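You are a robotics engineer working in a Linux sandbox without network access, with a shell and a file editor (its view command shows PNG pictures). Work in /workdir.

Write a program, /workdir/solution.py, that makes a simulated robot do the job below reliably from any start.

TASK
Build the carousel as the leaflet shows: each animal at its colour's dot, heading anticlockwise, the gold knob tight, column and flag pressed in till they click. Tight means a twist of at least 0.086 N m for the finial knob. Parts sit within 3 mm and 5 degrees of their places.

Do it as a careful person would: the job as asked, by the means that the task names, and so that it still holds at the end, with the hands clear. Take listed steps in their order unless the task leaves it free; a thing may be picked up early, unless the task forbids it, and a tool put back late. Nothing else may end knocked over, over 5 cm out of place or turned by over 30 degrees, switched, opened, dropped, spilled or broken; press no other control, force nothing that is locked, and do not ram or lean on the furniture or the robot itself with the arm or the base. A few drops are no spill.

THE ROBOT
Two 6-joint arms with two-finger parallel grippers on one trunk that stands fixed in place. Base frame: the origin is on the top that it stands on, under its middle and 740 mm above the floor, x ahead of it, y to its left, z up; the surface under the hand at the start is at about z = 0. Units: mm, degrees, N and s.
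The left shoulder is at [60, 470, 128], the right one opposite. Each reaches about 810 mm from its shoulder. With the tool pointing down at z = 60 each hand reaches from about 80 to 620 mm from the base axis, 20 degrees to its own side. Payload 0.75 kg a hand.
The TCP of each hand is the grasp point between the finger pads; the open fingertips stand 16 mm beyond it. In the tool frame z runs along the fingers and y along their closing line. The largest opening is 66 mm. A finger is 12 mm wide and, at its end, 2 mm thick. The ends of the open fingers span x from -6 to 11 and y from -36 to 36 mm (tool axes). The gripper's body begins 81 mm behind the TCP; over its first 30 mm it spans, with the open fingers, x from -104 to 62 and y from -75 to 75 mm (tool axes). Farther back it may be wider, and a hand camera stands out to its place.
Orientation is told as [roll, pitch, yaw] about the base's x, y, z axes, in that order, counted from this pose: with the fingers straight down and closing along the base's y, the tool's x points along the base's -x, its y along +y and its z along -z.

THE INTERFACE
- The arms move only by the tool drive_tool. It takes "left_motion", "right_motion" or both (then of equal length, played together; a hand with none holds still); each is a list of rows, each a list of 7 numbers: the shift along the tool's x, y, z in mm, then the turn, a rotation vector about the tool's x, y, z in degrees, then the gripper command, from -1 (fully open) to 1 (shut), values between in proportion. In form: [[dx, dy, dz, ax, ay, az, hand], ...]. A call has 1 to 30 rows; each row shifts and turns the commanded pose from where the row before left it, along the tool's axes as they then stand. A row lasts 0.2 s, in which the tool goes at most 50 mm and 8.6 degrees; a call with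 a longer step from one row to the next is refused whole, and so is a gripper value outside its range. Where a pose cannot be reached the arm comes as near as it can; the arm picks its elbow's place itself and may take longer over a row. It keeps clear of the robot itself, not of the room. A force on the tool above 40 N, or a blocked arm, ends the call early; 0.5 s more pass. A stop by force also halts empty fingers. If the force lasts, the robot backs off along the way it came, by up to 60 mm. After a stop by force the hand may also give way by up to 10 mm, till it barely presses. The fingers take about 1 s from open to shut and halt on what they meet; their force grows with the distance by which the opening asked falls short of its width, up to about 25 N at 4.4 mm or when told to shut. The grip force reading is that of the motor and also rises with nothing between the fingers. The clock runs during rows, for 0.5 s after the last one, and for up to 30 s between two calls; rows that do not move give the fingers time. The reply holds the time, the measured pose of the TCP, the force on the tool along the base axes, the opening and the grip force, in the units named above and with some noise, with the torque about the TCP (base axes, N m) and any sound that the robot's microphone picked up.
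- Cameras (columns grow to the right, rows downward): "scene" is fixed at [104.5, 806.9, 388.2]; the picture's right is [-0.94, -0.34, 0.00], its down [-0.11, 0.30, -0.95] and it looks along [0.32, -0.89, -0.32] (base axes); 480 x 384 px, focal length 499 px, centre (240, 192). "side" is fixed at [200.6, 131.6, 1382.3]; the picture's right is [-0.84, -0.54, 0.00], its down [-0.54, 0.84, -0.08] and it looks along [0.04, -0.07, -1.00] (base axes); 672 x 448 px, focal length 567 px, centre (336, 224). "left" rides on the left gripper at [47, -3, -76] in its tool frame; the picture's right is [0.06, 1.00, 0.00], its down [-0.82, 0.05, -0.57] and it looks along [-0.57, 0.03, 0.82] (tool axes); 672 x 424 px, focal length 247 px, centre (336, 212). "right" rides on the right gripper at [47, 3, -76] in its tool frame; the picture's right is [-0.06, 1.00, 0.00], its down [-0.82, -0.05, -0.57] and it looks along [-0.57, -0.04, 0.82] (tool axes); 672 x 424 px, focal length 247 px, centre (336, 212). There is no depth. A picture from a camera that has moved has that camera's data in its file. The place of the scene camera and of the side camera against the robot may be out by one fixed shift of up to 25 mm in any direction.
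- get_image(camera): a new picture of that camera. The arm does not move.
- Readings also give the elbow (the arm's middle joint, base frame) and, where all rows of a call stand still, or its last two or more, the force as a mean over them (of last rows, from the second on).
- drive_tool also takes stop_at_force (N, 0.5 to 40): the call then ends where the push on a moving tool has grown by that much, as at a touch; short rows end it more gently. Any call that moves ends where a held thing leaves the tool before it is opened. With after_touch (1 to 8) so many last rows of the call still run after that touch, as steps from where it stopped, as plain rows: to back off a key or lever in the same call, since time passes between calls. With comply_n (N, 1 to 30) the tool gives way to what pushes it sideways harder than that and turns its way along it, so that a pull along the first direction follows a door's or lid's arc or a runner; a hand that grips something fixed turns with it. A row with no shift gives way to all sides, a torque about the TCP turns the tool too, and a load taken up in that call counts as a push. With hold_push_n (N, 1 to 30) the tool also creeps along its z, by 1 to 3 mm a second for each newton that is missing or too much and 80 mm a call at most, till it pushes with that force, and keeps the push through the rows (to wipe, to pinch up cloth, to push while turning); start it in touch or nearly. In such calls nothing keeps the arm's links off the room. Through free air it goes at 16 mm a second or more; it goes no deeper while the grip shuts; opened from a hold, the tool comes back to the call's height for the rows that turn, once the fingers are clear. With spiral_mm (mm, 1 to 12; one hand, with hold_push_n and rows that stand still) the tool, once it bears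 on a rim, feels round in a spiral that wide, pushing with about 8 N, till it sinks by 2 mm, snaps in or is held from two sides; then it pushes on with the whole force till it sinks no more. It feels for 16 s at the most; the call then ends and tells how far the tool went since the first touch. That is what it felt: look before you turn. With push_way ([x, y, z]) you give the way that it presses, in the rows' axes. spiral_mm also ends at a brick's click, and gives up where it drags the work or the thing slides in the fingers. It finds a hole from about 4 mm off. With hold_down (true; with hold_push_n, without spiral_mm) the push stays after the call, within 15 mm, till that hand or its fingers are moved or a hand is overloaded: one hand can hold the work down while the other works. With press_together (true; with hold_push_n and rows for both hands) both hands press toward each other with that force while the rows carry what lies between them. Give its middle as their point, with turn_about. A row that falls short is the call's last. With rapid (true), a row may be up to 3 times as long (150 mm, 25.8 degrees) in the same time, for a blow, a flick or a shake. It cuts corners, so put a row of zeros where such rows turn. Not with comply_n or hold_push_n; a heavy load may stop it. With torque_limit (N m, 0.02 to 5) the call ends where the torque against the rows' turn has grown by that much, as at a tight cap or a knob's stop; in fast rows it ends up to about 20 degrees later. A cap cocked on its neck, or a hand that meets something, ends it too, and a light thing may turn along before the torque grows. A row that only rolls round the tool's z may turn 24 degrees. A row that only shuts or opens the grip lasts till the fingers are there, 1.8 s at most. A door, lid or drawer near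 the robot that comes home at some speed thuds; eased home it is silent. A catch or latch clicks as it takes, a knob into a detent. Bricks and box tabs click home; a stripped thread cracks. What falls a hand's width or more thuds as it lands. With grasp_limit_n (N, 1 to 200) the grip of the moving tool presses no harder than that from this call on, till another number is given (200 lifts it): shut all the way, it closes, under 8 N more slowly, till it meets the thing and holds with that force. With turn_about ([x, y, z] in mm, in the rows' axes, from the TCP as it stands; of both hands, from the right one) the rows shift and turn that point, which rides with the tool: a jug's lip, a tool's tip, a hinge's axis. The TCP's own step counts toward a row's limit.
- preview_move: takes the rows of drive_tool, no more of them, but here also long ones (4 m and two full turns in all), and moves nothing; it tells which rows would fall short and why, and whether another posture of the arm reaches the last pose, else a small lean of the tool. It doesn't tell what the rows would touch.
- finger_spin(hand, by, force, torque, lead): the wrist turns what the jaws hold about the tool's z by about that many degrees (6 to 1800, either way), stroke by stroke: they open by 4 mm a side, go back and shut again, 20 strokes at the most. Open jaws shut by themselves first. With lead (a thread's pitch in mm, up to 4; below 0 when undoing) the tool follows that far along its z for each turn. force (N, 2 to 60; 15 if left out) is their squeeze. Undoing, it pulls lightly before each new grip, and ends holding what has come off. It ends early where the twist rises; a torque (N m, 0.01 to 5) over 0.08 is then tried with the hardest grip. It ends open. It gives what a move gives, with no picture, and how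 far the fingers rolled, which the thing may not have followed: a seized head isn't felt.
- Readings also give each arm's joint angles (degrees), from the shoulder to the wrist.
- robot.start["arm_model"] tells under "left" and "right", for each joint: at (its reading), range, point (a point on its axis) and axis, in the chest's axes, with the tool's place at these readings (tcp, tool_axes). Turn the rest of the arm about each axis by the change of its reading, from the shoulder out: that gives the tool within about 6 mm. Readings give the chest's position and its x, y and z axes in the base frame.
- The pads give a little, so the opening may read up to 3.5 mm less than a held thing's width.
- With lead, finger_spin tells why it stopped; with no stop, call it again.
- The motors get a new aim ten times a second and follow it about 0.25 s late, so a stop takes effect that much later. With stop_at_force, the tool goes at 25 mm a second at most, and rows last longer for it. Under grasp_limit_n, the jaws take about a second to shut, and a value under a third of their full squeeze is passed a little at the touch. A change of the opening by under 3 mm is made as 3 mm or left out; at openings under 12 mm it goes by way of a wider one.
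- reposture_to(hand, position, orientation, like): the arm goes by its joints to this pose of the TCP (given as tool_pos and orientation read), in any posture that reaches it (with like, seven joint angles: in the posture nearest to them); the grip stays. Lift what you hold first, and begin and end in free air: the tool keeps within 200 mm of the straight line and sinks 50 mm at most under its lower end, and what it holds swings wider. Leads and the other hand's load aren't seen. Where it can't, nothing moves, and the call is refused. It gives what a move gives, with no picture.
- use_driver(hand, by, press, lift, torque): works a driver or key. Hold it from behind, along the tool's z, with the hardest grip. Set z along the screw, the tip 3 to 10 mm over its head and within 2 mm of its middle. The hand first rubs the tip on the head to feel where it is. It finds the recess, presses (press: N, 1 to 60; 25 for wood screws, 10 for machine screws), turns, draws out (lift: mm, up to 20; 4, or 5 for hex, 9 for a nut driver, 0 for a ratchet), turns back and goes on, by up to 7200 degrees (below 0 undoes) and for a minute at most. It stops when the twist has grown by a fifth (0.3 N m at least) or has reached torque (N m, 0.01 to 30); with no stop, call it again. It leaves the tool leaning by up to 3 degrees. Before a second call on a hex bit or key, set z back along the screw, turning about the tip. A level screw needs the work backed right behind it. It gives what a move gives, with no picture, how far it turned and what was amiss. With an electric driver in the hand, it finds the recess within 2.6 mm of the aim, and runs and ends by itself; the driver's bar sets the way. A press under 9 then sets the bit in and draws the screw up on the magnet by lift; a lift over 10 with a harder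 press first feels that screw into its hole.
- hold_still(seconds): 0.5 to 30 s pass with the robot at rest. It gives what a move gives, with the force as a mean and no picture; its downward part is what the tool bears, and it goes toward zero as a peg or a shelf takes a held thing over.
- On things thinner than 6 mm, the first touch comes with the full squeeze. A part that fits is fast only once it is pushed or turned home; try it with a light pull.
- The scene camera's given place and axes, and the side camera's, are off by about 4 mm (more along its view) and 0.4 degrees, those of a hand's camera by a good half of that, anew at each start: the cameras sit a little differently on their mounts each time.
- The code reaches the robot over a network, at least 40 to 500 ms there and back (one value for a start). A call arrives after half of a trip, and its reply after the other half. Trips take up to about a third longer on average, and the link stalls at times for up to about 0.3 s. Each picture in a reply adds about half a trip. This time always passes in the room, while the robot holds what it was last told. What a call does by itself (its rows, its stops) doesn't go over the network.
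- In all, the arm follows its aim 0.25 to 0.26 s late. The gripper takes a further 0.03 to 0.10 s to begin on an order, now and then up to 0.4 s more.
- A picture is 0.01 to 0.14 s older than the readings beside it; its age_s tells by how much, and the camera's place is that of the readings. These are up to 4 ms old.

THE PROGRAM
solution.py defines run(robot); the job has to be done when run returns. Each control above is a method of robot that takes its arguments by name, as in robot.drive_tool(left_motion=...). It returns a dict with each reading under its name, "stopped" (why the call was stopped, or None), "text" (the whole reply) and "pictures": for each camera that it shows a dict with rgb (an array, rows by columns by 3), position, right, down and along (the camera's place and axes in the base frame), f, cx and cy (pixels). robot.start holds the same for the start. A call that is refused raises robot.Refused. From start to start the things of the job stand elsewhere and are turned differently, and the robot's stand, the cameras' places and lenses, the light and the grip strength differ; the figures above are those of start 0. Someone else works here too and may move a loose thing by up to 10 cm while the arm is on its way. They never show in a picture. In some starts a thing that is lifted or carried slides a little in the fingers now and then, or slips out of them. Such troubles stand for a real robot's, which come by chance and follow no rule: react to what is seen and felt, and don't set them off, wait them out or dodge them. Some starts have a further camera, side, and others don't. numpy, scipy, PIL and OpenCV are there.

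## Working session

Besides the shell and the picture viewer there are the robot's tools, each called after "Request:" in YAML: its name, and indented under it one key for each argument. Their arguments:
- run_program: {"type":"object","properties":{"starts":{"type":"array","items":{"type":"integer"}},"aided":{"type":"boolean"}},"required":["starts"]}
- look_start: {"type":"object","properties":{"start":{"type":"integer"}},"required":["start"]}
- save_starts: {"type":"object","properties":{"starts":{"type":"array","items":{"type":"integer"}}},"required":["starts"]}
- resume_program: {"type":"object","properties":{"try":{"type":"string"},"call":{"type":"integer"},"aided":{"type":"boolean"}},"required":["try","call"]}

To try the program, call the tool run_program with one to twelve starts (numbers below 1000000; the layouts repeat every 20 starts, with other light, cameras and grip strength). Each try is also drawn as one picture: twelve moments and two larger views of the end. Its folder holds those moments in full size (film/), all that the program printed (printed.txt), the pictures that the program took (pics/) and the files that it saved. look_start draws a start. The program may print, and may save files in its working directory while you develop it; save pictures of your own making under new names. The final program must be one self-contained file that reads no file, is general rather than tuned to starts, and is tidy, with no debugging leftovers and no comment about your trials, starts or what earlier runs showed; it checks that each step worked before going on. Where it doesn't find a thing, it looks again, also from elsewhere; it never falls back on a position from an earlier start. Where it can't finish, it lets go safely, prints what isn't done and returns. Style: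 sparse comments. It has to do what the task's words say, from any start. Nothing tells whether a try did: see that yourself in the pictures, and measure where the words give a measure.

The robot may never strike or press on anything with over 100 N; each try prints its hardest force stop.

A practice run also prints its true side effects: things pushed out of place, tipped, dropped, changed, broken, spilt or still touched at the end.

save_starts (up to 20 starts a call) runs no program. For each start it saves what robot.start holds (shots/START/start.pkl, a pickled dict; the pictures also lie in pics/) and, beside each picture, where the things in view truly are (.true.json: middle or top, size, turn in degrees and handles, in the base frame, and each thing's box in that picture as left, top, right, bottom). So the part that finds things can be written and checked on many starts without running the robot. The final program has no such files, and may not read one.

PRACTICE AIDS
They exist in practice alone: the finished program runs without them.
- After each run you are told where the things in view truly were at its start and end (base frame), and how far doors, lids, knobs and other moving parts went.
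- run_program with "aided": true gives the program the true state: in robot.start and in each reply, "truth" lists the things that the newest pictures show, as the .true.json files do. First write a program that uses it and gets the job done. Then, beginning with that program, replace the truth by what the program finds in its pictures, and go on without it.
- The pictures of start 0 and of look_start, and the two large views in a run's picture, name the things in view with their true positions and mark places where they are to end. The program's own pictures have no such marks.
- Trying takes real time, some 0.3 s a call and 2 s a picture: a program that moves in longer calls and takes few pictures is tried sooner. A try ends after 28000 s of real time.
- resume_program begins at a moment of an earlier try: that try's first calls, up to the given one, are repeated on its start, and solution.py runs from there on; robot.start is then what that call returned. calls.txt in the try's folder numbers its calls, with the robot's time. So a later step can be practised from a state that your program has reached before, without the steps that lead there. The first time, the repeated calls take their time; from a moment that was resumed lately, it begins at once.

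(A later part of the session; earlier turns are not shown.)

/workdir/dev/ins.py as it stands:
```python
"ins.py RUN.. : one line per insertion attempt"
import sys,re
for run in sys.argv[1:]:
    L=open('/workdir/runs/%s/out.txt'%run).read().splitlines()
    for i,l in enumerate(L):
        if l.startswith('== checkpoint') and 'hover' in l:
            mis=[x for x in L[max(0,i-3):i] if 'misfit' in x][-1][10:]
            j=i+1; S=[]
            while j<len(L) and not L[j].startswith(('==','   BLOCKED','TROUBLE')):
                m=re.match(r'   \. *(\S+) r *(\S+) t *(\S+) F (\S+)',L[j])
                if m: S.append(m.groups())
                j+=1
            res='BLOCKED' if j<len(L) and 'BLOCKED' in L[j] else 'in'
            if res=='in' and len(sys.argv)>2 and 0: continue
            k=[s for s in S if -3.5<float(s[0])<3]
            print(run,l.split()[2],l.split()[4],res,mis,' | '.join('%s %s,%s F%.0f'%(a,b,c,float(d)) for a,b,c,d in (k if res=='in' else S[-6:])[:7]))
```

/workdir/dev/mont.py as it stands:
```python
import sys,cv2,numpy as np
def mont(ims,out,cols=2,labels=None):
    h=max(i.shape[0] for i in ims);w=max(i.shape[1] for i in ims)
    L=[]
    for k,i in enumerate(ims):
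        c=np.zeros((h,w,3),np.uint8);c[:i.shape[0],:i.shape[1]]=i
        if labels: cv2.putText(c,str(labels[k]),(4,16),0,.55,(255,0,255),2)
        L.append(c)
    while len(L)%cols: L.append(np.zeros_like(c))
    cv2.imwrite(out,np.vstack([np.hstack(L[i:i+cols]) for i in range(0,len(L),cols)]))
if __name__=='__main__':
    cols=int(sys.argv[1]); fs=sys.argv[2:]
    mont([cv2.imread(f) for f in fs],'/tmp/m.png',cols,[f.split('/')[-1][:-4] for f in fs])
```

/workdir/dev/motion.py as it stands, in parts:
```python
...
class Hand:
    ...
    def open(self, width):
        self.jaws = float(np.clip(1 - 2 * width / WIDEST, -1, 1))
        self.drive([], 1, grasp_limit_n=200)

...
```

Request:
run_program:
  starts: [106,108,109,112,113,114,117,111]
  aided: true

```text
start 106: the program ran to its end; ended at 1643 s after 1230 calls; force stops 0; side effects: none; picture: runs/017_start106/film.png
truly, at the start (base frame, mm): carousel plinth middle [294.0, 52.0, 20.0], turned 73.0 degrees; wooden elephant middle [242.0, 361.0, 37.0], turned -90.0 degrees; wooden tiger middle [242.0, 255.0, 37.0], turned -90.0 degrees; wooden turtle middle [307.0, 362.0, 33.0], turned -90.0 degrees; wooden tapir middle [307.0, 251.0, 36.0], turned -90.0 degrees; striped pole middle [392.0, 394.0, 63.0], turned 180.0 degrees; striped pole middle [392.0, 338.0, 63.0], turned 180.0 degrees; striped pole middle [392.0, 282.0, 63.0], turned 180.0 degrees; striped pole middle [392.0, 226.0, 63.0], turned 180.0 degrees; carousel canopy middle [356.0, -270.0, 24.0], turned -170.0 degrees; centre column middle [240.0, -170.0, 82.0], turned -90.0 degrees; finial knob middle [222.0, -250.0, 16.0], turned 180.0 degrees; pennant flag middle [232.0, -334.0, 28.0], turned -90.0 degrees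; carousel leaflet middle [578.0, -22.0, 133.0], turned -91.0 degrees; carousel parts tray middle [322.0, -250.0, 10.0], turned -90.0 degrees; carousel parts tray middle [322.0, 310.0, 13.0], turned -90.0 degrees
truly, at the end (base frame, mm): carousel plinth middle [301.0, 46.0, 20.0], turned 69.0 degrees; wooden elephant middle [354.0, 30.0, 55.0], turned 69.0 degrees; wooden tiger middle [132.0, 107.0, 33.0], turned 30.0 degrees; wooden turtle middle [308.0, 362.0, 33.0], turned -90.0 degrees; wooden tapir middle [285.0, -7.0, 54.0], turned -21.0 degrees; striped pole middle [393.0, 394.0, 63.0], turned -180.0 degrees; striped pole middle [393.0, 338.0, 63.0], turned -180.0 degrees; striped pole middle [393.0, 282.0, 63.0], turned -180.0 degrees; striped pole middle [393.0, 226.0, 63.0], turned 179.0 degrees; carousel canopy middle [356.0, -270.0, 24.0], turned -170.0 degrees; centre column middle [301.0, 46.0, 100.0], turned -110.0 degrees; finial knob middle [222.0, -250.0, 16.0], turned 180.0 degrees; pennant flag middle [232.0, -334.0, 28.0], turned -90.0 degrees; carousel parts tray middle [323.0, 310.0, 13.0], turned -90.0 degrees; carousel parts tray middle [322.0, -250.0, 10.0], turned -90.0 degrees
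not done: tiger, turtle, pole, pole, pole, pole, canopy, knob, flag

start 108: the program ran to its end; ended at 2168 s after 1401 calls; force stops 0; side effects: none; picture: runs/017_start108/film.png
truly, at the start (base frame, mm): carousel plinth middle [353.0, 15.0, 20.0], turned 86.0 degrees; wooden elephant middle [254.0, 337.0, 37.0], turned -93.0 degrees; wooden tiger middle [248.0, 231.0, 37.0], turned -93.0 degrees; wooden turtle middle [319.0, 335.0, 33.0], turned -93.0 degrees; wooden tapir middle [313.0, 224.0, 36.0], turned -93.0 degrees; striped pole middle [405.0, 362.0, 63.0], turned 177.0 degrees; striped pole middle [402.0, 306.0, 63.0], turned 177.0 degrees; striped pole middle [399.0, 250.0, 63.0], turned 177.0 degrees; striped pole middle [396.0, 194.0, 63.0], turned 177.0 degrees; carousel canopy middle [347.0, -288.0, 24.0], turned -178.0 degrees; centre column middle [245.0, -174.0, 82.0], turned -98.0 degrees; finial knob middle [217.0, -250.0, 16.0], turned 172.0 degrees; pennant flag middle [216.0, -335.0, 28.0], turned -98.0 degrees; carousel parts tray middle [316.0, -264.0, 10.0], turned -98.0 degrees; carousel parts tray middle [331.0, 282.0, 13.0], turned -93.0 degrees; carousel leaflet middle [588.0, 31.0, 133.0], turned -88.0 degrees
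truly, at the end (base frame, mm): carousel plinth middle [353.0, 14.0, 20.0], turned 84.0 degrees; wooden elephant middle [408.0, 12.0, 55.0], turned 84.0 degrees; wooden tiger middle [359.0, 69.0, 55.0], turned 174.0 degrees; wooden turtle middle [297.0, 17.0, 51.0], turned -96.0 degrees; wooden tapir middle [351.0, -41.0, 54.0], turned -5.0 degrees; striped pole middle [413.0, 59.0, 81.0], turned 140.0 degrees; striped pole middle [398.0, -46.0, 81.0], turned 118.0 degrees; striped pole middle [293.0, -31.0, 81.0], turned -175.0 degrees; striped pole middle [308.0, 74.0, 81.0], turned 140.0 degrees; carousel canopy middle [353.0, 14.0, 145.0], turned 170.0 degrees; centre column middle [353.0, 14.0, 100.0], turned -97.0 degrees; finial knob middle [353.0, 14.0, 177.0], turned -66.0 degrees; pennant flag middle [361.0, 17.0, 206.0], turned 23.0 degrees; carousel parts tray middle [316.0, -264.0, 10.0], turned -98.0 degrees; carousel parts tray middle [331.0, 282.0, 13.0], turned -93.0 degrees
not done: canopy

start 109: the program ran to its end; ended at 1585 s after 1186 calls; force stops 0; side effects: none; picture: runs/017_start109/film.png
truly, at the start (base frame, mm): carousel plinth middle [340.0, 36.0, 20.0], turned 36.0 degrees; wooden elephant middle [242.0, 361.0, 37.0], turned -90.0 degrees; wooden tiger middle [242.0, 255.0, 37.0], turned -90.0 degrees; wooden turtle middle [307.0, 362.0, 33.0], turned -90.0 degrees; wooden tapir middle [307.0, 251.0, 36.0], turned -90.0 degrees; striped pole middle [392.0, 394.0, 63.0], turned 180.0 degrees; striped pole middle [392.0, 338.0, 63.0], turned 180.0 degrees; striped pole middle [392.0, 282.0, 63.0], turned 180.0 degrees; striped pole middle [392.0, 226.0, 63.0], turned 180.0 degrees; carousel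 canopy middle [345.0, -275.0, 24.0], turned -171.0 degrees; centre column middle [230.0, -173.0, 82.0], turned -91.0 degrees; finial knob middle [211.0, -253.0, 16.0], turned 179.0 degrees; pennant flag middle [220.0, -337.0, 28.0], turned -91.0 degrees; carousel parts tray middle [311.0, -254.0, 10.0], turned -91.0 degrees; carousel parts tray middle [322.0, 310.0, 13.0], turned -90.0 degrees; carousel leaflet middle [593.0, -16.0, 133.0], turned -91.0 degrees
truly, at the end (base frame, mm): carousel plinth middle [337.0, 35.0, 20.0], turned 36.0 degrees; wooden elephant middle [373.0, -7.0, 55.0], turned 37.0 degrees; wooden tiger middle [381.0, 67.0, 55.0], turned 126.0 degrees; wooden turtle middle [302.0, 78.0, 51.0], turned -144.0 degrees; wooden tapir middle [295.0, -1.0, 54.0], turned -54.0 degrees; striped pole middle [411.0, 23.0, 81.0], turned 108.0 degrees; striped pole middle [325.0, -39.0, 81.0], turned 177.0 degrees; striped pole middle [263.0, 46.0, 81.0], turned 140.0 degrees; striped pole middle [348.0, 109.0, 81.0], turned 161.0 degrees; carousel canopy middle [336.0, 34.0, 145.0], turned -144.0 degrees; centre column middle [337.0, 35.0, 100.0], turned -54.0 degrees; finial knob middle [337.0, 35.0, 177.0], turned -51.0 degrees; pennant flag middle [336.0, 44.0, 206.0], turned 96.0 degrees; carousel parts tray middle [322.0, 310.0, 13.0], turned -90.0 degrees; carousel parts tray middle [311.0, -254.0, 10.0], turned -91.0 degrees
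not done: column

start 112: the program ran to its end; ended at 2470 s after 1877 calls; force stops 0; side effects: none; picture: runs/017_start112/film.png
truly, at the start (base frame, mm): carousel plinth middle [318.0, 13.0, 20.0], turned 178.0 degrees; wooden elephant middle [264.0, 357.0, 37.0], turned -94.0 degrees; wooden tiger middle [257.0, 251.0, 37.0], turned -94.0 degrees; wooden turtle middle [329.0, 354.0, 33.0], turned -94.0 degrees; wooden tapir middle [322.0, 243.0, 36.0], turned -94.0 degrees; striped pole middle [415.0, 380.0, 63.0], turned 176.0 degrees; striped pole middle [412.0, 324.0, 63.0], turned 176.0 degrees; striped pole middle [408.0, 269.0, 63.0], turned 176.0 degrees; striped pole middle [405.0, 213.0, 63.0], turned 176.0 degrees; carousel canopy middle [347.0, -259.0, 24.0], turned -159.0 degrees; centre column middle [213.0, -183.0, 82.0], turned -79.0 degrees; finial knob middle [211.0, -265.0, 16.0], turned -169.0 degrees; pennant flag middle [237.0, -345.0, 28.0], turned -79.0 degrees; carousel parts tray middle [309.0, -246.0, 10.0], turned -79.0 degrees; carousel parts tray middle [340.0, 301.0, 13.0], turned -94.0 degrees; carousel leaflet middle [597.0, 30.0, 133.0], turned -90.0 degrees
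truly, at the end (base frame, mm): carousel plinth middle [323.0, 5.0, 20.0], turned 175.0 degrees; wooden elephant middle [324.0, 60.0, 55.0], turned 175.0 degrees; wooden tiger middle [269.0, 10.0, 55.0], turned -95.0 degrees; wooden turtle middle [321.0, -50.0, 51.0], turned -6.0 degrees; wooden tapir middle [378.0, 4.0, 54.0], turned 85.0 degrees; striped pole middle [277.0, 65.0, 81.0], turned 118.0 degrees; striped pole middle [264.0, -41.0, 81.0], turned 163.0 degrees; striped pole middle [382.0, 52.0, 81.0], turned 141.0 degrees; striped pole middle [370.0, -54.0, 81.0], turned 141.0 degrees; carousel canopy middle [323.0, 6.0, 145.0], turned -99.0 degrees; centre column middle [323.0, 5.0, 100.0], turned -94.0 degrees; finial knob middle [323.0, 5.0, 177.0], turned -163.0 degrees; pennant flag middle [329.0, 13.0, 206.0], turned 54.0 degrees; carousel parts tray middle [310.0, -245.0, 10.0], turned -79.0 degrees; carousel parts tray middle [340.0, 301.0, 13.0], turned -93.0 degrees
the carousel is built

start 113: the program ran to its end; ended at 1477 s after 1021 calls; force stops 0; side effects: none; picture: runs/017_start113/film.png
truly, at the start (base frame, mm): carousel plinth middle [319.0, -36.0, 20.0], turned -175.0 degrees; wooden elephant middle [258.0, 288.0, 37.0], turned -89.0 degrees; wooden tiger middle [259.0, 182.0, 37.0], turned -89.0 degrees; wooden turtle middle [323.0, 290.0, 33.0], turned -89.0 degrees; wooden tapir middle [324.0, 179.0, 36.0], turned -89.0 degrees; striped pole middle [407.0, 323.0, 63.0], turned -179.0 degrees; striped pole middle [408.0, 267.0, 63.0], turned -179.0 degrees; striped pole middle [409.0, 211.0, 63.0], turned -179.0 degrees; striped pole middle [409.0, 155.0, 63.0], turned -179.0 degrees; carousel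 canopy middle [360.0, -342.0, 24.0], turned -176.0 degrees; centre column middle [255.0, -231.0, 82.0], turned -96.0 degrees; finial knob middle [229.0, -308.0, 16.0], turned 174.0 degrees; pennant flag middle [231.0, -393.0, 28.0], turned -96.0 degrees; carousel parts tray middle [329.0, -318.0, 10.0], turned -96.0 degrees; carousel parts tray middle [338.0, 238.0, 13.0], turned -89.0 degrees; carousel leaflet middle [596.0, -50.0, 133.0], turned -89.0 degrees
truly, at the end (base frame, mm): carousel plinth middle [319.0, -40.0, 20.0], turned -174.0 degrees; wooden elephant middle [309.0, 15.0, 55.0], turned -175.0 degrees; wooden tiger middle [264.0, -46.0, 55.0], turned -84.0 degrees; wooden turtle middle [326.0, -94.0, 51.0], turned 5.0 degrees; wooden tapir middle [373.0, -31.0, 54.0], turned 95.0 degrees; striped pole middle [375.0, -89.0, 81.0], turned 176.0 degrees; striped pole middle [269.0, -96.0, 81.0], turned 152.0 degrees; striped pole middle [368.0, 17.0, 81.0], turned 164.0 degrees; striped pole middle [262.0, 10.0, 81.0], turned 153.0 degrees; carousel canopy middle [318.0, -39.0, 145.0], turned -179.0 degrees; centre column middle [319.0, -40.0, 100.0], turned -85.0 degrees; finial knob middle [319.0, -40.0, 177.0], turned -170.0 degrees; pennant flag middle [323.0, -32.0, 206.0], turned 60.0 degrees; carousel parts tray middle [329.0, -319.0, 10.0], turned -96.0 degrees; carousel parts tray middle [338.0, 238.0, 13.0], turned -89.0 degrees
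the carousel is built

start 114: the program ran to its end; ended at 1593 s after 1024 calls; force stops 0; side effects: none; picture: runs/017_start114/film.png
truly, at the start (base frame, mm): carousel plinth middle [349.0, 41.0, 20.0], turned 152.0 degrees; wooden elephant middle [249.0, 352.0, 37.0], turned -91.0 degrees; wooden tiger middle [248.0, 247.0, 37.0], turned -91.0 degrees; wooden turtle middle [314.0, 353.0, 33.0], turned -91.0 degrees; wooden tapir middle [313.0, 242.0, 36.0], turned -91.0 degrees; striped pole middle [399.0, 384.0, 63.0], turned 179.0 degrees; striped pole middle [399.0, 328.0, 63.0], turned 179.0 degrees; striped pole middle [398.0, 272.0, 63.0], turned 179.0 degrees; striped pole middle [397.0, 216.0, 63.0], turned 179.0 degrees; carousel canopy middle [332.0, -271.0, 24.0], turned -174.0 degrees; centre column middle [224.0, -162.0, 82.0], turned -94.0 degrees; finial knob middle [200.0, -241.0, 16.0], turned 176.0 degrees; pennant flag middle [204.0, -325.0, 28.0], turned -94.0 degrees; carousel parts tray middle [299.0, -248.0, 10.0], turned -94.0 degrees; carousel leaflet middle [589.0, -1.0, 133.0], turned -88.0 degrees; carousel parts tray middle [328.0, 301.0, 13.0], turned -91.0 degrees
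truly, at the end (base frame, mm): carousel plinth middle [347.0, 38.0, 20.0], turned 151.0 degrees; wooden elephant middle [370.0, 88.0, 55.0], turned 152.0 degrees; wooden tiger middle [299.0, 64.0, 55.0], turned -119.0 degrees; wooden turtle middle [323.0, -11.0, 51.0], turned -29.0 degrees; wooden tapir middle [397.0, 15.0, 54.0], turned 62.0 degrees; striped pole middle [328.0, 110.0, 81.0], turned 152.0 degrees; striped pole middle [274.0, 19.0, 81.0], turned 152.0 degrees; striped pole middle [365.0, -34.0, 81.0], turned -153.0 degrees; striped pole middle [419.0, 57.0, 81.0], turned 140.0 degrees; carousel canopy middle [347.0, 38.0, 145.0], turned -33.0 degrees; centre column middle [347.0, 38.0, 100.0], turned -120.0 degrees; finial knob middle [347.0, 38.0, 177.0], turned -61.0 degrees; pennant flag middle [347.0, 47.0, 206.0], turned 88.0 degrees; carousel parts tray middle [328.0, 301.0, 13.0], turned -91.0 degrees; carousel parts tray middle [299.0, -248.0, 10.0], turned -94.0 degrees
not done: column

start 117: the program ran to its end; ended at 2572 s after 1713 calls; force stops 0; side effects: none; picture: runs/017_start117/film.png
truly, at the start (base frame, mm): carousel plinth middle [352.0, -12.0, 20.0], turned 29.0 degrees; wooden elephant middle [253.0, 308.0, 37.0], turned -90.0 degrees; wooden tiger middle [253.0, 202.0, 37.0], turned -90.0 degrees; wooden turtle middle [318.0, 310.0, 33.0], turned -90.0 degrees; wooden tapir middle [318.0, 198.0, 36.0], turned -90.0 degrees; striped pole middle [403.0, 341.0, 63.0], turned 180.0 degrees; striped pole middle [403.0, 285.0, 63.0], turned 180.0 degrees; striped pole middle [403.0, 229.0, 63.0], turned 180.0 degrees; striped pole middle [403.0, 173.0, 63.0], turned 180.0 degrees; carousel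 canopy middle [351.0, -327.0, 24.0], turned -176.0 degrees; centre column middle [247.0, -215.0, 82.0], turned -96.0 degrees; finial knob middle [220.0, -292.0, 16.0], turned 174.0 degrees; pennant flag middle [221.0, -377.0, 28.0], turned -96.0 degrees; carousel parts tray middle [333.0, 257.0, 13.0], turned -90.0 degrees; carousel parts tray middle [320.0, -304.0, 10.0], turned -96.0 degrees; carousel leaflet middle [597.0, -20.0, 133.0], turned -90.0 degrees
truly, at the end (base frame, mm): carousel plinth middle [339.0, 13.0, 20.0], turned 28.0 degrees; wooden elephant middle [369.0, -33.0, 55.0], turned 28.0 degrees; wooden tiger middle [387.0, 39.0, 55.0], turned 117.0 degrees; wooden turtle middle [311.0, 61.0, 51.0], turned -152.0 degrees; wooden tapir middle [293.0, -16.0, 54.0], turned -62.0 degrees; striped pole middle [410.0, -11.0, 81.0], turned 174.0 degrees; striped pole middle [269.0, 38.0, 81.0], turned 151.0 degrees; striped pole middle [315.0, -57.0, 81.0], turned 152.0 degrees; striped pole middle [364.0, 84.0, 81.0], turned 174.0 degrees; carousel canopy middle [339.0, 14.0, 145.0], turned -157.0 degrees; centre column middle [339.0, 13.0, 100.0], turned -62.0 degrees; finial knob middle [339.0, 13.0, 177.0], turned 151.0 degrees; pennant flag middle [345.0, 20.0, 206.0], turned 49.0 degrees; carousel parts tray middle [320.0, -304.0, 10.0], turned -96.0 degrees; carousel parts tray middle [333.0, 257.0, 13.0], turned -90.0 degrees
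the carousel is built

start 111: the program ran to its end; ended at 2177 s after 1401 calls; force stops 0; side effects: none; picture: runs/017_start111/film.png
truly, at the start (base frame, mm): carousel plinth middle [200.0, 91.0, 20.0], turned -99.0 degrees; wooden elephant middle [211.0, 400.0, 37.0], turned -91.0 degrees; wooden tiger middle [209.0, 294.0, 37.0], turned -91.0 degrees; wooden turtle middle [276.0, 400.0, 33.0], turned -91.0 degrees; wooden tapir middle [273.0, 289.0, 36.0], turned -91.0 degrees; striped pole middle [361.0, 430.0, 63.0], turned 179.0 degrees; striped pole middle [360.0, 374.0, 63.0], turned 179.0 degrees; striped pole middle [359.0, 318.0, 63.0], turned 179.0 degrees; striped pole middle [358.0, 262.0, 63.0], turned 179.0 degrees; carousel canopy middle [284.0, -224.0, 24.0], turned -170.0 degrees; centre column middle [168.0, -124.0, 82.0], turned -90.0 degrees; finial knob middle [150.0, -204.0, 16.0], turned -180.0 degrees; pennant flag middle [161.0, -288.0, 28.0], turned -90.0 degrees; carousel parts tray middle [250.0, -204.0, 10.0], turned -90.0 degrees; carousel parts tray middle [290.0, 348.0, 13.0], turned -91.0 degrees; carousel leaflet middle [547.0, 80.0, 133.0], turned -90.0 degrees
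truly, at the end (base frame, mm): carousel plinth middle [200.0, 92.0, 20.0], turned -100.0 degrees; wooden elephant middle [145.0, 97.0, 55.0], turned -99.0 degrees; wooden tiger middle [191.0, 38.0, 55.0], turned -9.0 degrees; wooden turtle middle [255.0, 85.0, 51.0], turned 80.0 degrees; wooden tapir middle [206.0, 147.0, 54.0], turned 170.0 degrees; striped pole middle [243.0, 31.0, 81.0], turned 30.0 degrees; striped pole middle [139.0, 49.0, 81.0], turned 118.0 degrees; striped pole middle [157.0, 153.0, 81.0], turned 129.0 degrees; striped pole middle [261.0, 135.0, 81.0], turned 156.0 degrees; carousel canopy middle [199.0, 92.0, 145.0], turned 170.0 degrees; centre column middle [200.0, 92.0, 100.0], turned -98.0 degrees; finial knob middle [200.0, 92.0, 177.0], turned 63.0 degrees; pennant flag middle [197.0, 100.0, 206.0], turned 109.0 degrees; carousel parts tray middle [289.0, 348.0, 13.0], turned -91.0 degrees; carousel parts tray middle [250.0, -205.0, 10.0], turned -90.0 degrees; carousel leaflet middle [547.0, 80.0, 133.0], turned -90.0 degrees
not done: turtle
```

```bash
cd /workdir; ls runs/017_start106 | grep -v "^cp" ; for s in 106 108 109 111 112 113 114 117; do echo "== $s"; grep -h "TROUBLE\|CRASH\|stance\|heard\|left the tool" runs/017_start$s/out.txt | cut -c1-130 | sed 's/ *#[0-9]* //' | uniq -c; echo "blocked $(grep -c BLOCKED runs/017_start$s/out.txt)"; done
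```

```text
calls.pkl
calls.txt
film
film.png
log.pkl
out.txt
pics
printed.txt
solution.py
== 106
      1 ['heard: snap']
     10 TROUBLE the tiger does not go in
blocked 51
== 108
      1 ['heard: snap']
      3 TROUBLE the tiger does not go in
      1 stance left 5.0
      1 TROUBLE the knob is not between the fingers
      1 stance left 5.0
      1 ['heard: snap']
blocked 28
== 109
      1 TROUBLE the column does not go in
      1 ['heard: snap']
      1 stance left 0.0
      1 ['heard: snap']
blocked 17
== 111
      1 ['heard: snap']
      3 TROUBLE the elephant does not go in
      1 TROUBLE no way to the tapir
      1 stance left 0.0
      1 ['heard: snap']
blocked 30
== 112
      1 ['heard: snap']
      6 TROUBLE the tapir does not go in
      2 TROUBLE the elephant does not go in
      1 TROUBLE the knob is not where it was
      1 stance left 1.0
      1 TROUBLE the knob is not between the fingers
      1 stance left 1.0
      1 TROUBLE the knob is not between the fingers
      1 stance left 2.0
      1 ['heard: snap']
blocked 43
== 113
      1 ['heard: snap']
      1 TROUBLE the tiger does not go in
      1 stance right 0.0
      1 ['heard: snap']
blocked 12
== 114
      1 ['heard: snap']
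      1 stance left 0.0
      1 TROUBLE the knob is not between the fingers
      1 stance left 0.0
      1 ['heard: snap']
blocked 7
== 117
      1 ['heard: snap']
      1 TROUBLE the tiger does not go in
      5 TROUBLE the turtle does not go in
      1 stance right 3.0
      1 TROUBLE the knob is not between the fingers
      1 stance right 4.0
      1 ['stopped in row 4 (right hand): the held thing left the tool; the commanded pose is now the measured one']
      1 TROUBLE the carousel is not where it was
      1 stance left 1.0
      1 TROUBLE the knob is not between the fingers
      1 stance left 2.0
      1 ['heard: snap']
blocked 40
```

View /workdir/runs/017_start113/film.png

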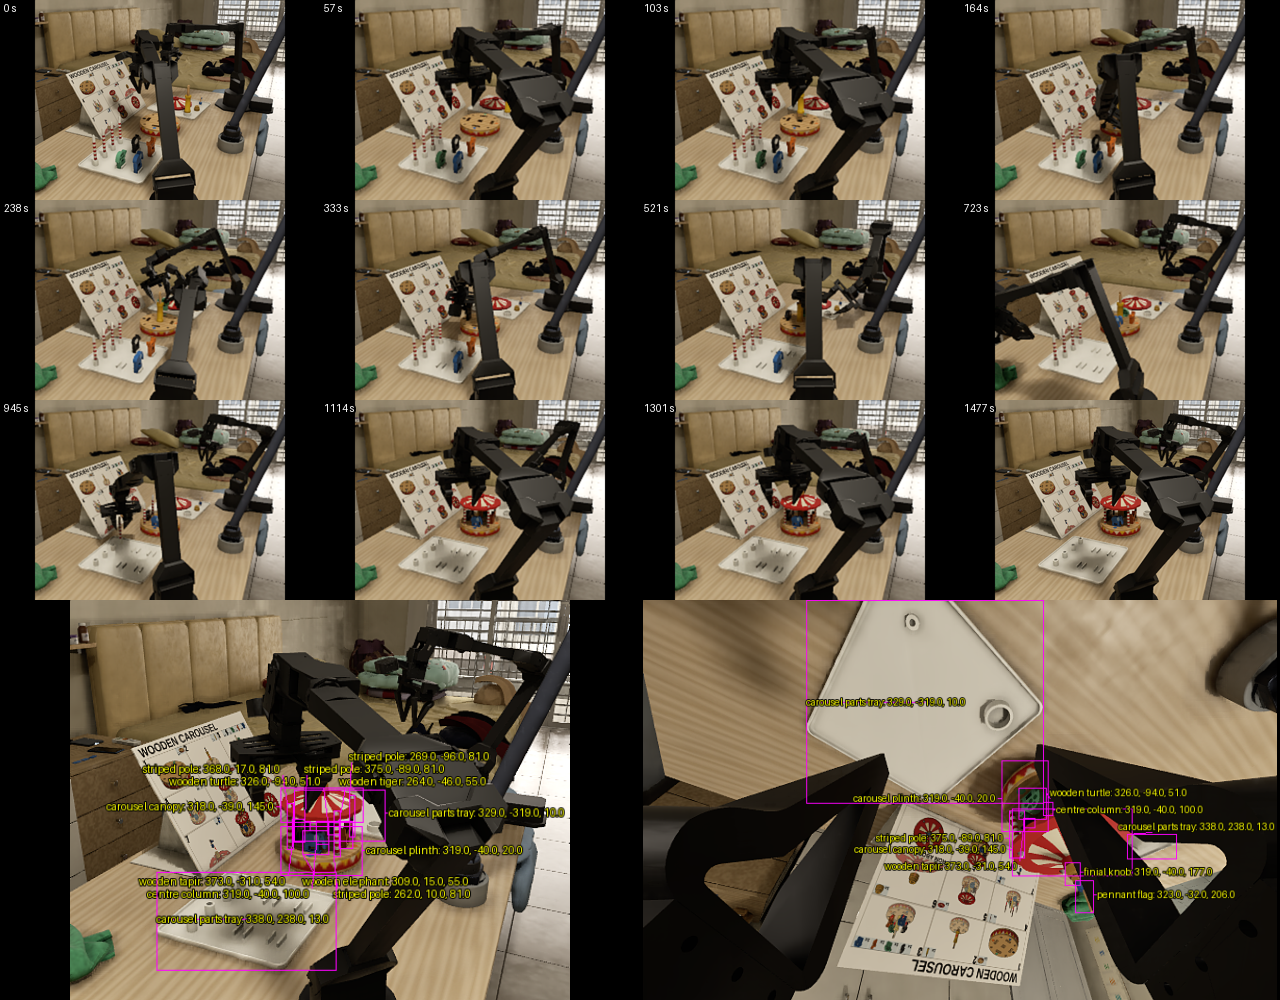

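```bash
cd /workdir/dev && export OMP_NUM_THREADS=1 OPENBLAS_NUM_THREADS=1; grep -h "^plan" ../runs/017_start106/out.txt | head -12; python3 tru.py 017_start106 | cut -d' ' -f2- | cut -c1-150 | head -24
```

```text
plan column right fetch True [291.35  47.32  22.18] lean 15 t=95
plan column right held True [291.52  47.48  22.16] lean 15 t=110
plan column right held True [291.66  47.55  22.06] lean 15 t=134
plan elephant left fetch True [344.1   32.21  21.58] lean 35 t=203
plan elephant left held True [344.02  32.32  21.56] lean 37 t=226
plan tapir left fetch True [275.57  -3.72  21.77] lean 30 t=299
plan tapir left held True [275.54  -3.69  21.76] lean 30 t=329
plan tiger left fetch True [307.27 101.69  21.59] lean 40 t=393
plan tiger left held True [307.27 101.53  21.6 ] lean 42 t=419
plan tiger left held True [307.17 101.05  21.57] lean 40 t=532
plan tiger left held True [307.68 100.63  21.56] lean 40 t=644
plan tiger left held True [308.46  99.92  21.57] lean 41 t=756
68 column in      dyaw true 0 bel 0.3 tilt 1 d true [  0.   0. 103.] bel [ -0.3   0.2 103.5] 
121 elephant BLOCKED dyaw true -1 bel 0.0 tilt 1 d true [ 55. -12.  60.] bel [ 53.5 -15.1  61.1]   -0.6 r  0.0 t  0.0 F 6.3
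142 elephant in      dyaw true -1 bel -0.4 tilt 0 d true [ 54. -12.  60.] bel [ 52.8 -15.9  61.3] 
191 tapir in      dyaw true 0 bel 0.2 tilt 1 d true [-14. -52.  57.] bel [-16.5 -51.   56.9] 
251 tiger BLOCKED dyaw true 0 bel 0.2 tilt 0 d true [16. 53. 61.] bel [16.  53.1 61.4]    0.0 r -2.1 t  0.1 F 7.3
270 tiger BLOCKED dyaw true 0 bel 0.1 tilt 1 d true [17. 51. 62.] bel [16.9 51.7 61.9]   -0.5 r -0.3 t -0.2 F 6.4
286 tiger BLOCKED dyaw true 0 bel 0.1 tilt 1 d true [16. 50. 62.] bel [16.4 51.  62.3]   -0.2 r -1.5 t  0.6 F 6.9
303 tiger BLOCKED dyaw true 0 bel 0.1 tilt 1 d true [18. 51. 62.] bel [17.5 51.2 62. ]   -0.2 r -1.2 t -0.8 F 7.3
321 tiger BLOCKED dyaw true 0 bel -0.2 tilt 0 d true [16. 52. 62.] bel [16.4 52.3 62.1]   -1.1 r -0.3 t -0.3 F 7.4
342 tiger BLOCKED dyaw true 0 bel -0.1 tilt 0 d true [17. 52. 61.] bel [17.  53.1 61.2]   -1.6 r  0.4 t -0.4 F 6.7
360 tiger BLOCKED dyaw true 0 bel 0.1 tilt 1 d true [17. 52. 62.] bel [16.8 52.1 61.6]   -0.6 r -0.4 t -0.6 F 7.2
376 tiger BLOCKED dyaw true 0 bel -0.2 tilt 0 d true [18. 50. 63.] bel [17.2 50.6 62.6]   -0.3 r -0.7 t -0.3 F 7.5
393 tiger BLOCKED dyaw true 0 bel 0.5 tilt 1 d true [18. 51. 61.] bel [17.7 51.6 61.3]   -0.0 r -0.4 t -0.4 F 6.3
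410 tiger BLOCKED dyaw true 0 bel -0.0 tilt 1 d true [16. 51. 61.] bel [15.8 51.5 61.3]   -1.5 r  0.5 t -0.7 F 7.1
434 tiger BLOCKED dyaw true 0 bel 0.3 tilt 1 d true [16. 52. 60.] bel [15.9 52.  60.6]   -1.1 r  0.7 t -0.6 F 7.0
451 tiger BLOCKED dyaw true 0 bel 0.1 tilt 1 d true [17. 51. 62.] bel [17.3 51.7 62.5]   -0.2 r -1.3 t -0.6 F 7.6
469 tiger BLOCKED dyaw true 0 bel 0.1 tilt 1 d true [17. 51. 62.] bel [17.4 51.7 61.7]   -0.3 r -1.0 t -1.1 F 7.0
487 tiger BLOCKED dyaw true 0 bel -0.1 tilt 1 d true [17. 52. 62.] bel [16.3 52.3 62.2]   -0.7 r -0.3 t -0.2 F 7.4
503 tiger BLOCKED dyaw true 0 bel -0.0 tilt 1 d true [17. 49. 62.] bel [17.2 50.2 62.2]   -0.1 r -1.0 t -0.0 F 6.9
524 tiger BLOCKED dyaw true 0 bel -0.0 tilt 1 d true [18. 51. 62.] bel [17.3 51.2 62.4]   -0.8 r -0.3 t -0.2 F 8.0
543 tiger BLOCKED dyaw true 0 bel 0.0 tilt 1 d true [18. 51. 63.] bel [17.9 51.8 63. ]   -0.8 r -0.1 t -0.3 F 6.4
560 tiger BLOCKED dyaw true 0 bel -0.1 tilt 1 d true [17. 51. 62.] bel [17.5 52.1 62.4]   -0.5 r  0.0 t -0.6 F 6.8
577 tiger BLOCKED dyaw true 0 bel -0.1 tilt 1 d true [16. 50. 62.] bel [16.8 50.9 62.2]   -0.0 r -0.5 t -0.3 F 6.5
593 tiger BLOCKED dyaw true 0 bel -0.0 tilt 0 d true [17. 50. 61.] bel [17.  50.8 61.3]   -0.3 r -1.1 t -1.1 F 7.8
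```

```bash
cd /workdir && python3 - <<'EOF'
import re,collections
for s in (106,108,109,111,112,113,114,117):
    L=open('runs/017_start%d/out.txt'%s).read().splitlines(); out=[]; b=0; plan=''
    for l in L:
        if l.startswith('plan'): plan=l.split()
        if 'BLOCKED' in l: b+=1
        if l.startswith('== checkpoint') and ' in ' in l: out.append('%s:%s%s:%d'%(plan[1][:4],plan[2][0],plan[-2],b)); b=0
    print(s,' '.join(out),b or '')
EOF
cat dev/ov.py dev/off.py | head -90
```

```text
106 colu:r15:0 elep:l37:1 tapi:l30:0 50
108 colu:r15:7 tapi:l30:0 elep:l27:1 turt:l40:3 tige:l41:17 pole:l20:0 pole:l20:0 pole:l20:0 pole:l20:0 cano:r20:0 knob:r19:0 flag:r30:0 
109 colu:r15:8 elep:l39:1 tapi:l30:0 tige:l25:3 turt:l27:3 pole:l21:0 pole:l20:0 pole:l20:0 pole:l19:1 cano:r19:0 knob:r18:1 flag:r29:0 
111 colu:l23:4 tige:l23:0 turt:l29:0 elep:l25:15 tapi:l39:3 pole:l21:4 pole:l21:1 pole:l21:1 pole:l20:1 cano:r20:0 knob:r19:0 flag:r30:1 
112 colu:r14:0 turt:l40:0 tapi:l34:30 tige:l20:0 elep:l30:13 pole:l21:0 pole:l20:0 pole:l19:0 pole:l20:0 cano:r10:0 knob:r10:0 flag:r16:0 
113 colu:r15:1 turt:l46:1 tapi:l37:3 tige:l21:6 elep:l26:0 pole:l50:0 pole:l19:0 pole:l19:0 pole:l20:0 cano:r10:0 knob:r9:1 flag:r16:0 
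114 colu:r25:0 tapi:l34:2 turt:l40:0 elep:l25:0 tige:l25:0 pole:l21:0 pole:l20:3 pole:l21:0 pole:l19:0 cano:r30:0 knob:r19:1 flag:r29:1 
117 colu:r15:0 elep:r20:2 tige:l42:8 tapi:l31:0 turt:l31:29 pole:l35:0 pole:l37:0 pole:l20:0 pole:l20:1 cano:r10:0 knob:r8:0 flag:r15:0 
"ov.py RUN n1,n2,.. [zoomhalf] [k] : overlay of logged fits, upright, cropped round the last fit"
from off import *
import glob
run=sorted(glob.glob('../runs/%s*'%sys.argv[1]),key=len)[0]
L={l['n']:l for l in pickle.load(open(run+'/log.pkl','rb'))}
half=int(sys.argv[3]) if len(sys.argv)>3 else 0
k=float(sys.argv[4]) if len(sys.argv)>4 else (1 if not half else 224/half)
ims=[];lab=[]
for n in map(int,sys.argv[2].split(',')):
    l=L[n]; v=logview(l,run)
    im=draw(v,[(f[1],f[2]) for f in l['fits']],k,.7)
    if half:
        c=l['fits'][-1][1] if l['fits'] else np.array([[336,212]])
        c=np.clip((c.min(0)+c.max(0))/2,half,[672-half,424-half]); a=((c-half)*k).astype(int); w=int(2*half*k)
        im=im[a[1]:a[1]+w,a[0]:a[0]+w]
    ims.append(im[::-1,::-1].copy()); lab.append('%d %s'%(n,l['tag']))
mont(ims,'/tmp/m.png',min(len(ims),max(1,1400//ims[0].shape[1])),lab)
"offline helpers"
import pickle,time,sys
from motion import *
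from mont import mont
np.set_printoptions(suppress=True,linewidth=170,precision=2)
def read_pose(r,h): return pose(r[h+'_tool_pos'],Rotation.from_euler('xyz',r[h+'_orientation'],degrees=True).as_matrix()@DOWN_POSE)
class Off:
    def __init__(s,start):
        s.b=Belief(); s.tool={};s.cam={};s.M={}
        for h in('left','right'):
            s.tool[h]=Tool(s.b,Chain(start['arm_model'][h],np.array([0,0,128.]))); s.tool[h].set(read_pose(start,h))
            s.M[h]=inv(s.tool[h].read)@picture_pose(start['pictures'][h])
            s.cam[h]=Node(s.b,spread(2.5,.3),s.M[h].copy(),s.tool[h])
        s.shot=Node(s.b,spread(.2,.05)); s.rng=np.random.default_rng(0)
    def view(s,l):
        h=list(l['rep']['pictures'])[0]; p=l['rep']['pictures'][h]
        s.tool[h].set(picture_pose(p)@inv(s.M[h])); s.shot.put(s.cam[h].T,spread(.2,.05),s.cam[h])
        v=View(p,s.shot); v.h=h; v.others=[([block(*b.T.ravel(),HAND) for b in hand_boxes(l['last'][h+'_opening'])[:11]],s.tool[h].T)]
        return v
    def see(s,v,t,others=[],upd=True):
        f=Fit(v,t.pieces,t.T,s.b.doubt(t,s.shot),v.others+others,s.rng)
        if f.quality>.5 and upd: s.b.update(t,s.shot,f.seen,f.info)
        return f
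def draw(v,fs,k=2,gamma=1):
    im=cv2.resize((255*(v.rgb/255)**gamma).astype(np.uint8)[...,::-1],None,fx=k,fy=k,interpolation=cv2.INTER_CUBIC)
    for uv,ok in fs:
        for p,o in zip(uv,ok):
            cv2.circle(im,tuple(np.rint(((p+.5)*k-.5)*16).astype(int)),10,(0,255,0) if o else (255,0,255),-1,cv2.LINE_AA,4)
    return im
def calibrated():
    L=pickle.load(open('../runs/004_start0/log.pkl','rb')); S=pickle.load(open('../shots/0/start.pkl','rb'))
    o=Off(S); pl=Thing(o.b,'plinth',PLINTH); pl.put(pose([298,32,0],rz(169)),spread([.5,.5,.1],[.05,.05,.5]))
    o.log=[]
    for l in L:
        if l['tag']=='img cal':
            v=o.view(l); g=pl.T; t0=time.time(); C=o.shot.T; f=o.see(v,pl); d=between(g,f.T)
            o.log.append((v.h[0],f.count,round(f.quality,2),d[:3].round(2),np.degrees(d[3:]).round(2),round(f.surprise,1),round(time.time()-t0,2)))
    return o,pl
if __name__=='__main__':
    o,pl=calibrated()
    for l in o.log[:12]+o.log[22:34]: print(*l)
    for h in o.tool: print(h,np.degrees(o.tool[h].x[:11]),o.tool[h].x[11:],between(o.M[h],o.cam[h].local)*[1,1,1,57,57,57],np.sqrt(np.diag(o.b.P)[o.cam[h].cols][:3]))
    print(pl.T[:3,3],yaw_of(pl.T)); pickle.dump((o,pl),open('/tmp/o0.pkl','wb'))
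def rectify(v,T,u0,u1,z0,z1,k=6,gamma=1,grid=10):
    "picture laid on the x-z plane of T"
    u,z=np.meshgrid(u0+(np.arange((u1-u0)*k)+.5)/k,z1-(np.arange((z1-z0)*k)+.5)/k)
    uv=v.project(apply(T,np.stack([u,0*u,z],-1))).astype('f')
    im=cv2.remap(v.rgb,uv,None,cv2.INTER_CUBIC); im=(255*(np.clip(im,0,255)/255)**gamma).astype(np.uint8)[...,::-1].copy()
    if grid:
        for a in range(-200,200,grid):
            if u0<a<u1: im[::4,(a-u0)*k]=(255,0,255); cv2.putText(im,str(a),((a-u0)*k-8,10),0,.35,(255,0,0),1)
            if z0<a<z1: im[(z1-a)*k,::4]=(255,0,255); cv2.putText(im,str(a),(0,(z1-a)*k+4),0,.35,(255,0,0),1)
    return im
def facing(v,p):
    d=v.node.T[:3,3]-p
    return pose(p,rz(np.degrees(np.arctan2(d[1],d[0]))+90))

def logview(l,run=None):
    class N: pass
    n=N(); n.T=l.get('cam'); p=dict(list(l['rep']['pictures'].values())[0])
    if p['rgb'] is None:
        import glob
        import json
        h=list(l['rep']['pictures'])[0]
        fs=[f for f in sorted(glob.glob('%s/pics/*_%s.json'%(run,h))) for j in [json.load(open(f))] if np.allclose(j['position'],p['position'],atol=.06) and abs(j['age_s']-p['age_s'])<.0006]
        p['rgb']=cv2.imread(fs[0][:-4]+'png')[...,::-1]
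    if p['rgb'].ndim<3: p['rgb']=cv2.imdecode(p['rgb'],1)
    return View(p,n)
```

```bash
cd /workdir/dev && python3 ins.py 017_start106 | cut -d' ' -f2- | sed -n 4,16p | cut -c1-210; awk '/checkpoint 270 /,/checkpoint 286 /' ../runs/017_start106/out.txt | cut -c1-140
```

```text
191 tapir in [-0.52  1.77 22.77] [0.4  0.17 0.15] 2.4 0.2,0.0 F1 | 2.0 0.2,0.2 F1 | 1.7 0.1,0.1 F2 | 1.3 0.0,0.2 F1 | 1.0 0.1,0.2 F1 | 0.7 -0.1,0.2 F2 | -0.1 -0.7,0.4 F1
251 tiger BLOCKED [-0.02  0.66 26.  ] [ 0.38 -0.06  0.16] 3.4 -2.5,-0.4 F3 | 3.1 -2.6,-0.3 F4 | 1.7 -2.6,0.0 F3 | 0.2 -1.7,-0.2 F2 | -0.0 -1.6,0.1 F2 | 0.0 -2.1,0.1 F7
270 tiger BLOCKED [ 0.75 -1.01 26.44] [-0.07  0.24  0.12] 3.2 0.5,0.0 F3 | 2.6 -0.0,0.1 F2 | 2.3 -0.1,-0.1 F2 | 0.9 -0.0,-0.1 F2 | -0.4 -0.3,-0.2 F5 | -0.5 -0.3,-0.2 F6
286 tiger BLOCKED [ 1.18 -1.32 26.89] [-0.04 -0.06  0.12] 3.4 0.2,0.0 F3 | 1.9 0.1,0.1 F3 | -0.3 0.0,0.4 F2 | -0.5 -0.6,0.6 F4 | -0.2 -1.1,0.6 F5 | -0.2 -1.5,0.6 F7
303 tiger BLOCKED [ 0.55 -0.99 26.59] [0.06 0.23 0.07] 1.6 -0.0,0.4 F3 | 0.5 -0.1,-0.2 F3 | -0.1 -0.3,-0.5 F4 | -0.1 -0.6,-0.6 F4 | -0.2 -0.7,-0.7 F5 | -0.2 -1.2,-0.8 F7
321 tiger BLOCKED [ 0.41 -1.19 26.73] [ 0.16  0.02 -0.19] 3.8 0.2,0.4 F2 | 3.5 0.1,0.3 F3 | 2.0 0.2,0.5 F3 | -0.4 0.0,0.6 F1 | -0.7 -0.5,0.3 F2 | -1.1 -0.3,-0.3 F7
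342 tiger BLOCKED [ 1.03  0.7  25.78] [ 0.49 -0.25 -0.07] 0.5 1.9,-0.3 F1 | -0.1 2.0,-0.2 F1 | -1.5 1.7,0.0 F3 | -1.5 1.1,-0.3 F3 | -1.5 1.0,-0.4 F5 | -1.6 0.4,-0.4 F7
360 tiger BLOCKED [ 0.56 -0.55 26.24] [0.06 0.07 0.08] 3.1 0.5,-1.1 F2 | 1.8 0.5,-0.5 F3 | 1.2 -0.2,-0.5 F2 | -0.2 -0.1,-0.6 F2 | -0.6 -0.3,-0.5 F5 | -0.6 -0.4,-0.6 F7
376 tiger BLOCKED [ 1.04 -1.07 27.24] [ 0.18  0.06 -0.21] 2.9 0.4,-0.1 F4 | 1.1 -0.1,0.0 F1 | 0.6 0.1,-0.1 F2 | -0.2 0.1,-0.4 F4 | -0.3 -0.6,-0.3 F6 | -0.3 -0.7,-0.3 F8
393 tiger BLOCKED [ 0.57 -1.48 25.94] [0.03 0.18 0.47] 2.0 0.3,1.3 F3 | 1.5 0.0,0.8 F3 | 1.1 0.4,0.1 F3 | 0.4 -0.0,-0.0 F2 | 0.0 -0.0,-0.3 F3 | -0.0 -0.4,-0.4 F6
410 tiger BLOCKED [ 0.14 -1.75 25.91] [-0.03  0.27 -0.02] 0.8 0.9,-0.4 F2 | 0.5 0.9,-0.3 F2 | 0.2 1.0,-0.4 F2 | -1.3 0.8,-0.3 F2 | -1.4 0.7,-0.5 F3 | -1.5 0.5,-0.7 F7
434 tiger BLOCKED [-0.61 -0.73 25.21] [-0.08  0.44  0.31] 0.8 1.3,-0.2 F2 | 0.6 1.2,-0.3 F1 | 0.4 1.3,-0.3 F2 | -1.0 1.5,-0.4 F4 | -1.1 1.1,-0.5 F5 | -1.1 0.7,-0.6 F7
451 tiger BLOCKED [ 0.69 -0.8  27.12] [0.12 0.07 0.13] 2.4 -0.1,0.1 F3 | 0.9 0.1,-0.3 F2 | 0.0 -0.6,-0.0 F2 | -0.1 -0.9,0.0 F2 | -0.1 -1.1,-0.3 F4 | -0.2 -1.3,-0.6 F8
== checkpoint 270 hover tiger t=462 real 671
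   .   8.4 r -1.3 t -0.1 F 2.1
   .   7.0 r  0.6 t -0.0 F 2.2
   .   5.7 r  0.3 t -0.1 F 2.3
   .   5.1 r  0.3 t -0.1 F 1.9
   .   3.2 r  0.5 t  0.0 F 2.7
   .   2.6 r -0.0 t  0.1 F 1.7
   .   2.3 r -0.1 t -0.1 F 2.1
   .   0.9 r -0.0 t -0.1 F 2.5
   .  -0.4 r -0.3 t -0.2 F 5.0
   .  -0.5 r -0.3 t -0.2 F 6.4
   BLOCKED
     see #283 r plinth True 172 0.9 [-0.14  0.04  0.  ] [-0.   -0.    0.02] chi 0 
     see #283 l plinth True 83 0.76 [ 0.07 -0.22 -0.  ] [-0.    0.   -0.01] chi 2 
     see #283 r tiger True 71 0.99 [ 0.1   0.16 -0.07] [ 0.21 -0.09  0.05] chi 0 
     see #283 l tiger True 91 0.77 [-0.02 -0.08 -0.02] [-0.11  0.04  0.03] chi 1 
   misfit [ 0.41 -1.55 33.86] [ 0.03  0.27 -0.38]
     see #286 r plinth True 166 0.9 [-0.01  0.    0.  ] [-0.  0.  0.] chi 1 
     see #286 l plinth True 88 0.74 [ 0.02  0.09 -0.  ] [-0.    0.   -0.01] chi 3 
     see #286 r tiger True 74 0.97 [-0.06 -0.01  0.02] [ 0.01 -0.    0.03] chi 1 
     see #286 l tiger True 89 0.76 [-0.01 -0.03 -0.02] [-0.04  0.01 -0.01] chi 1 
   misfit [ 1.18 -1.32 26.89] [-0.04 -0.06  0.12]
== checkpoint 286 hover tiger t=480 real 697
```

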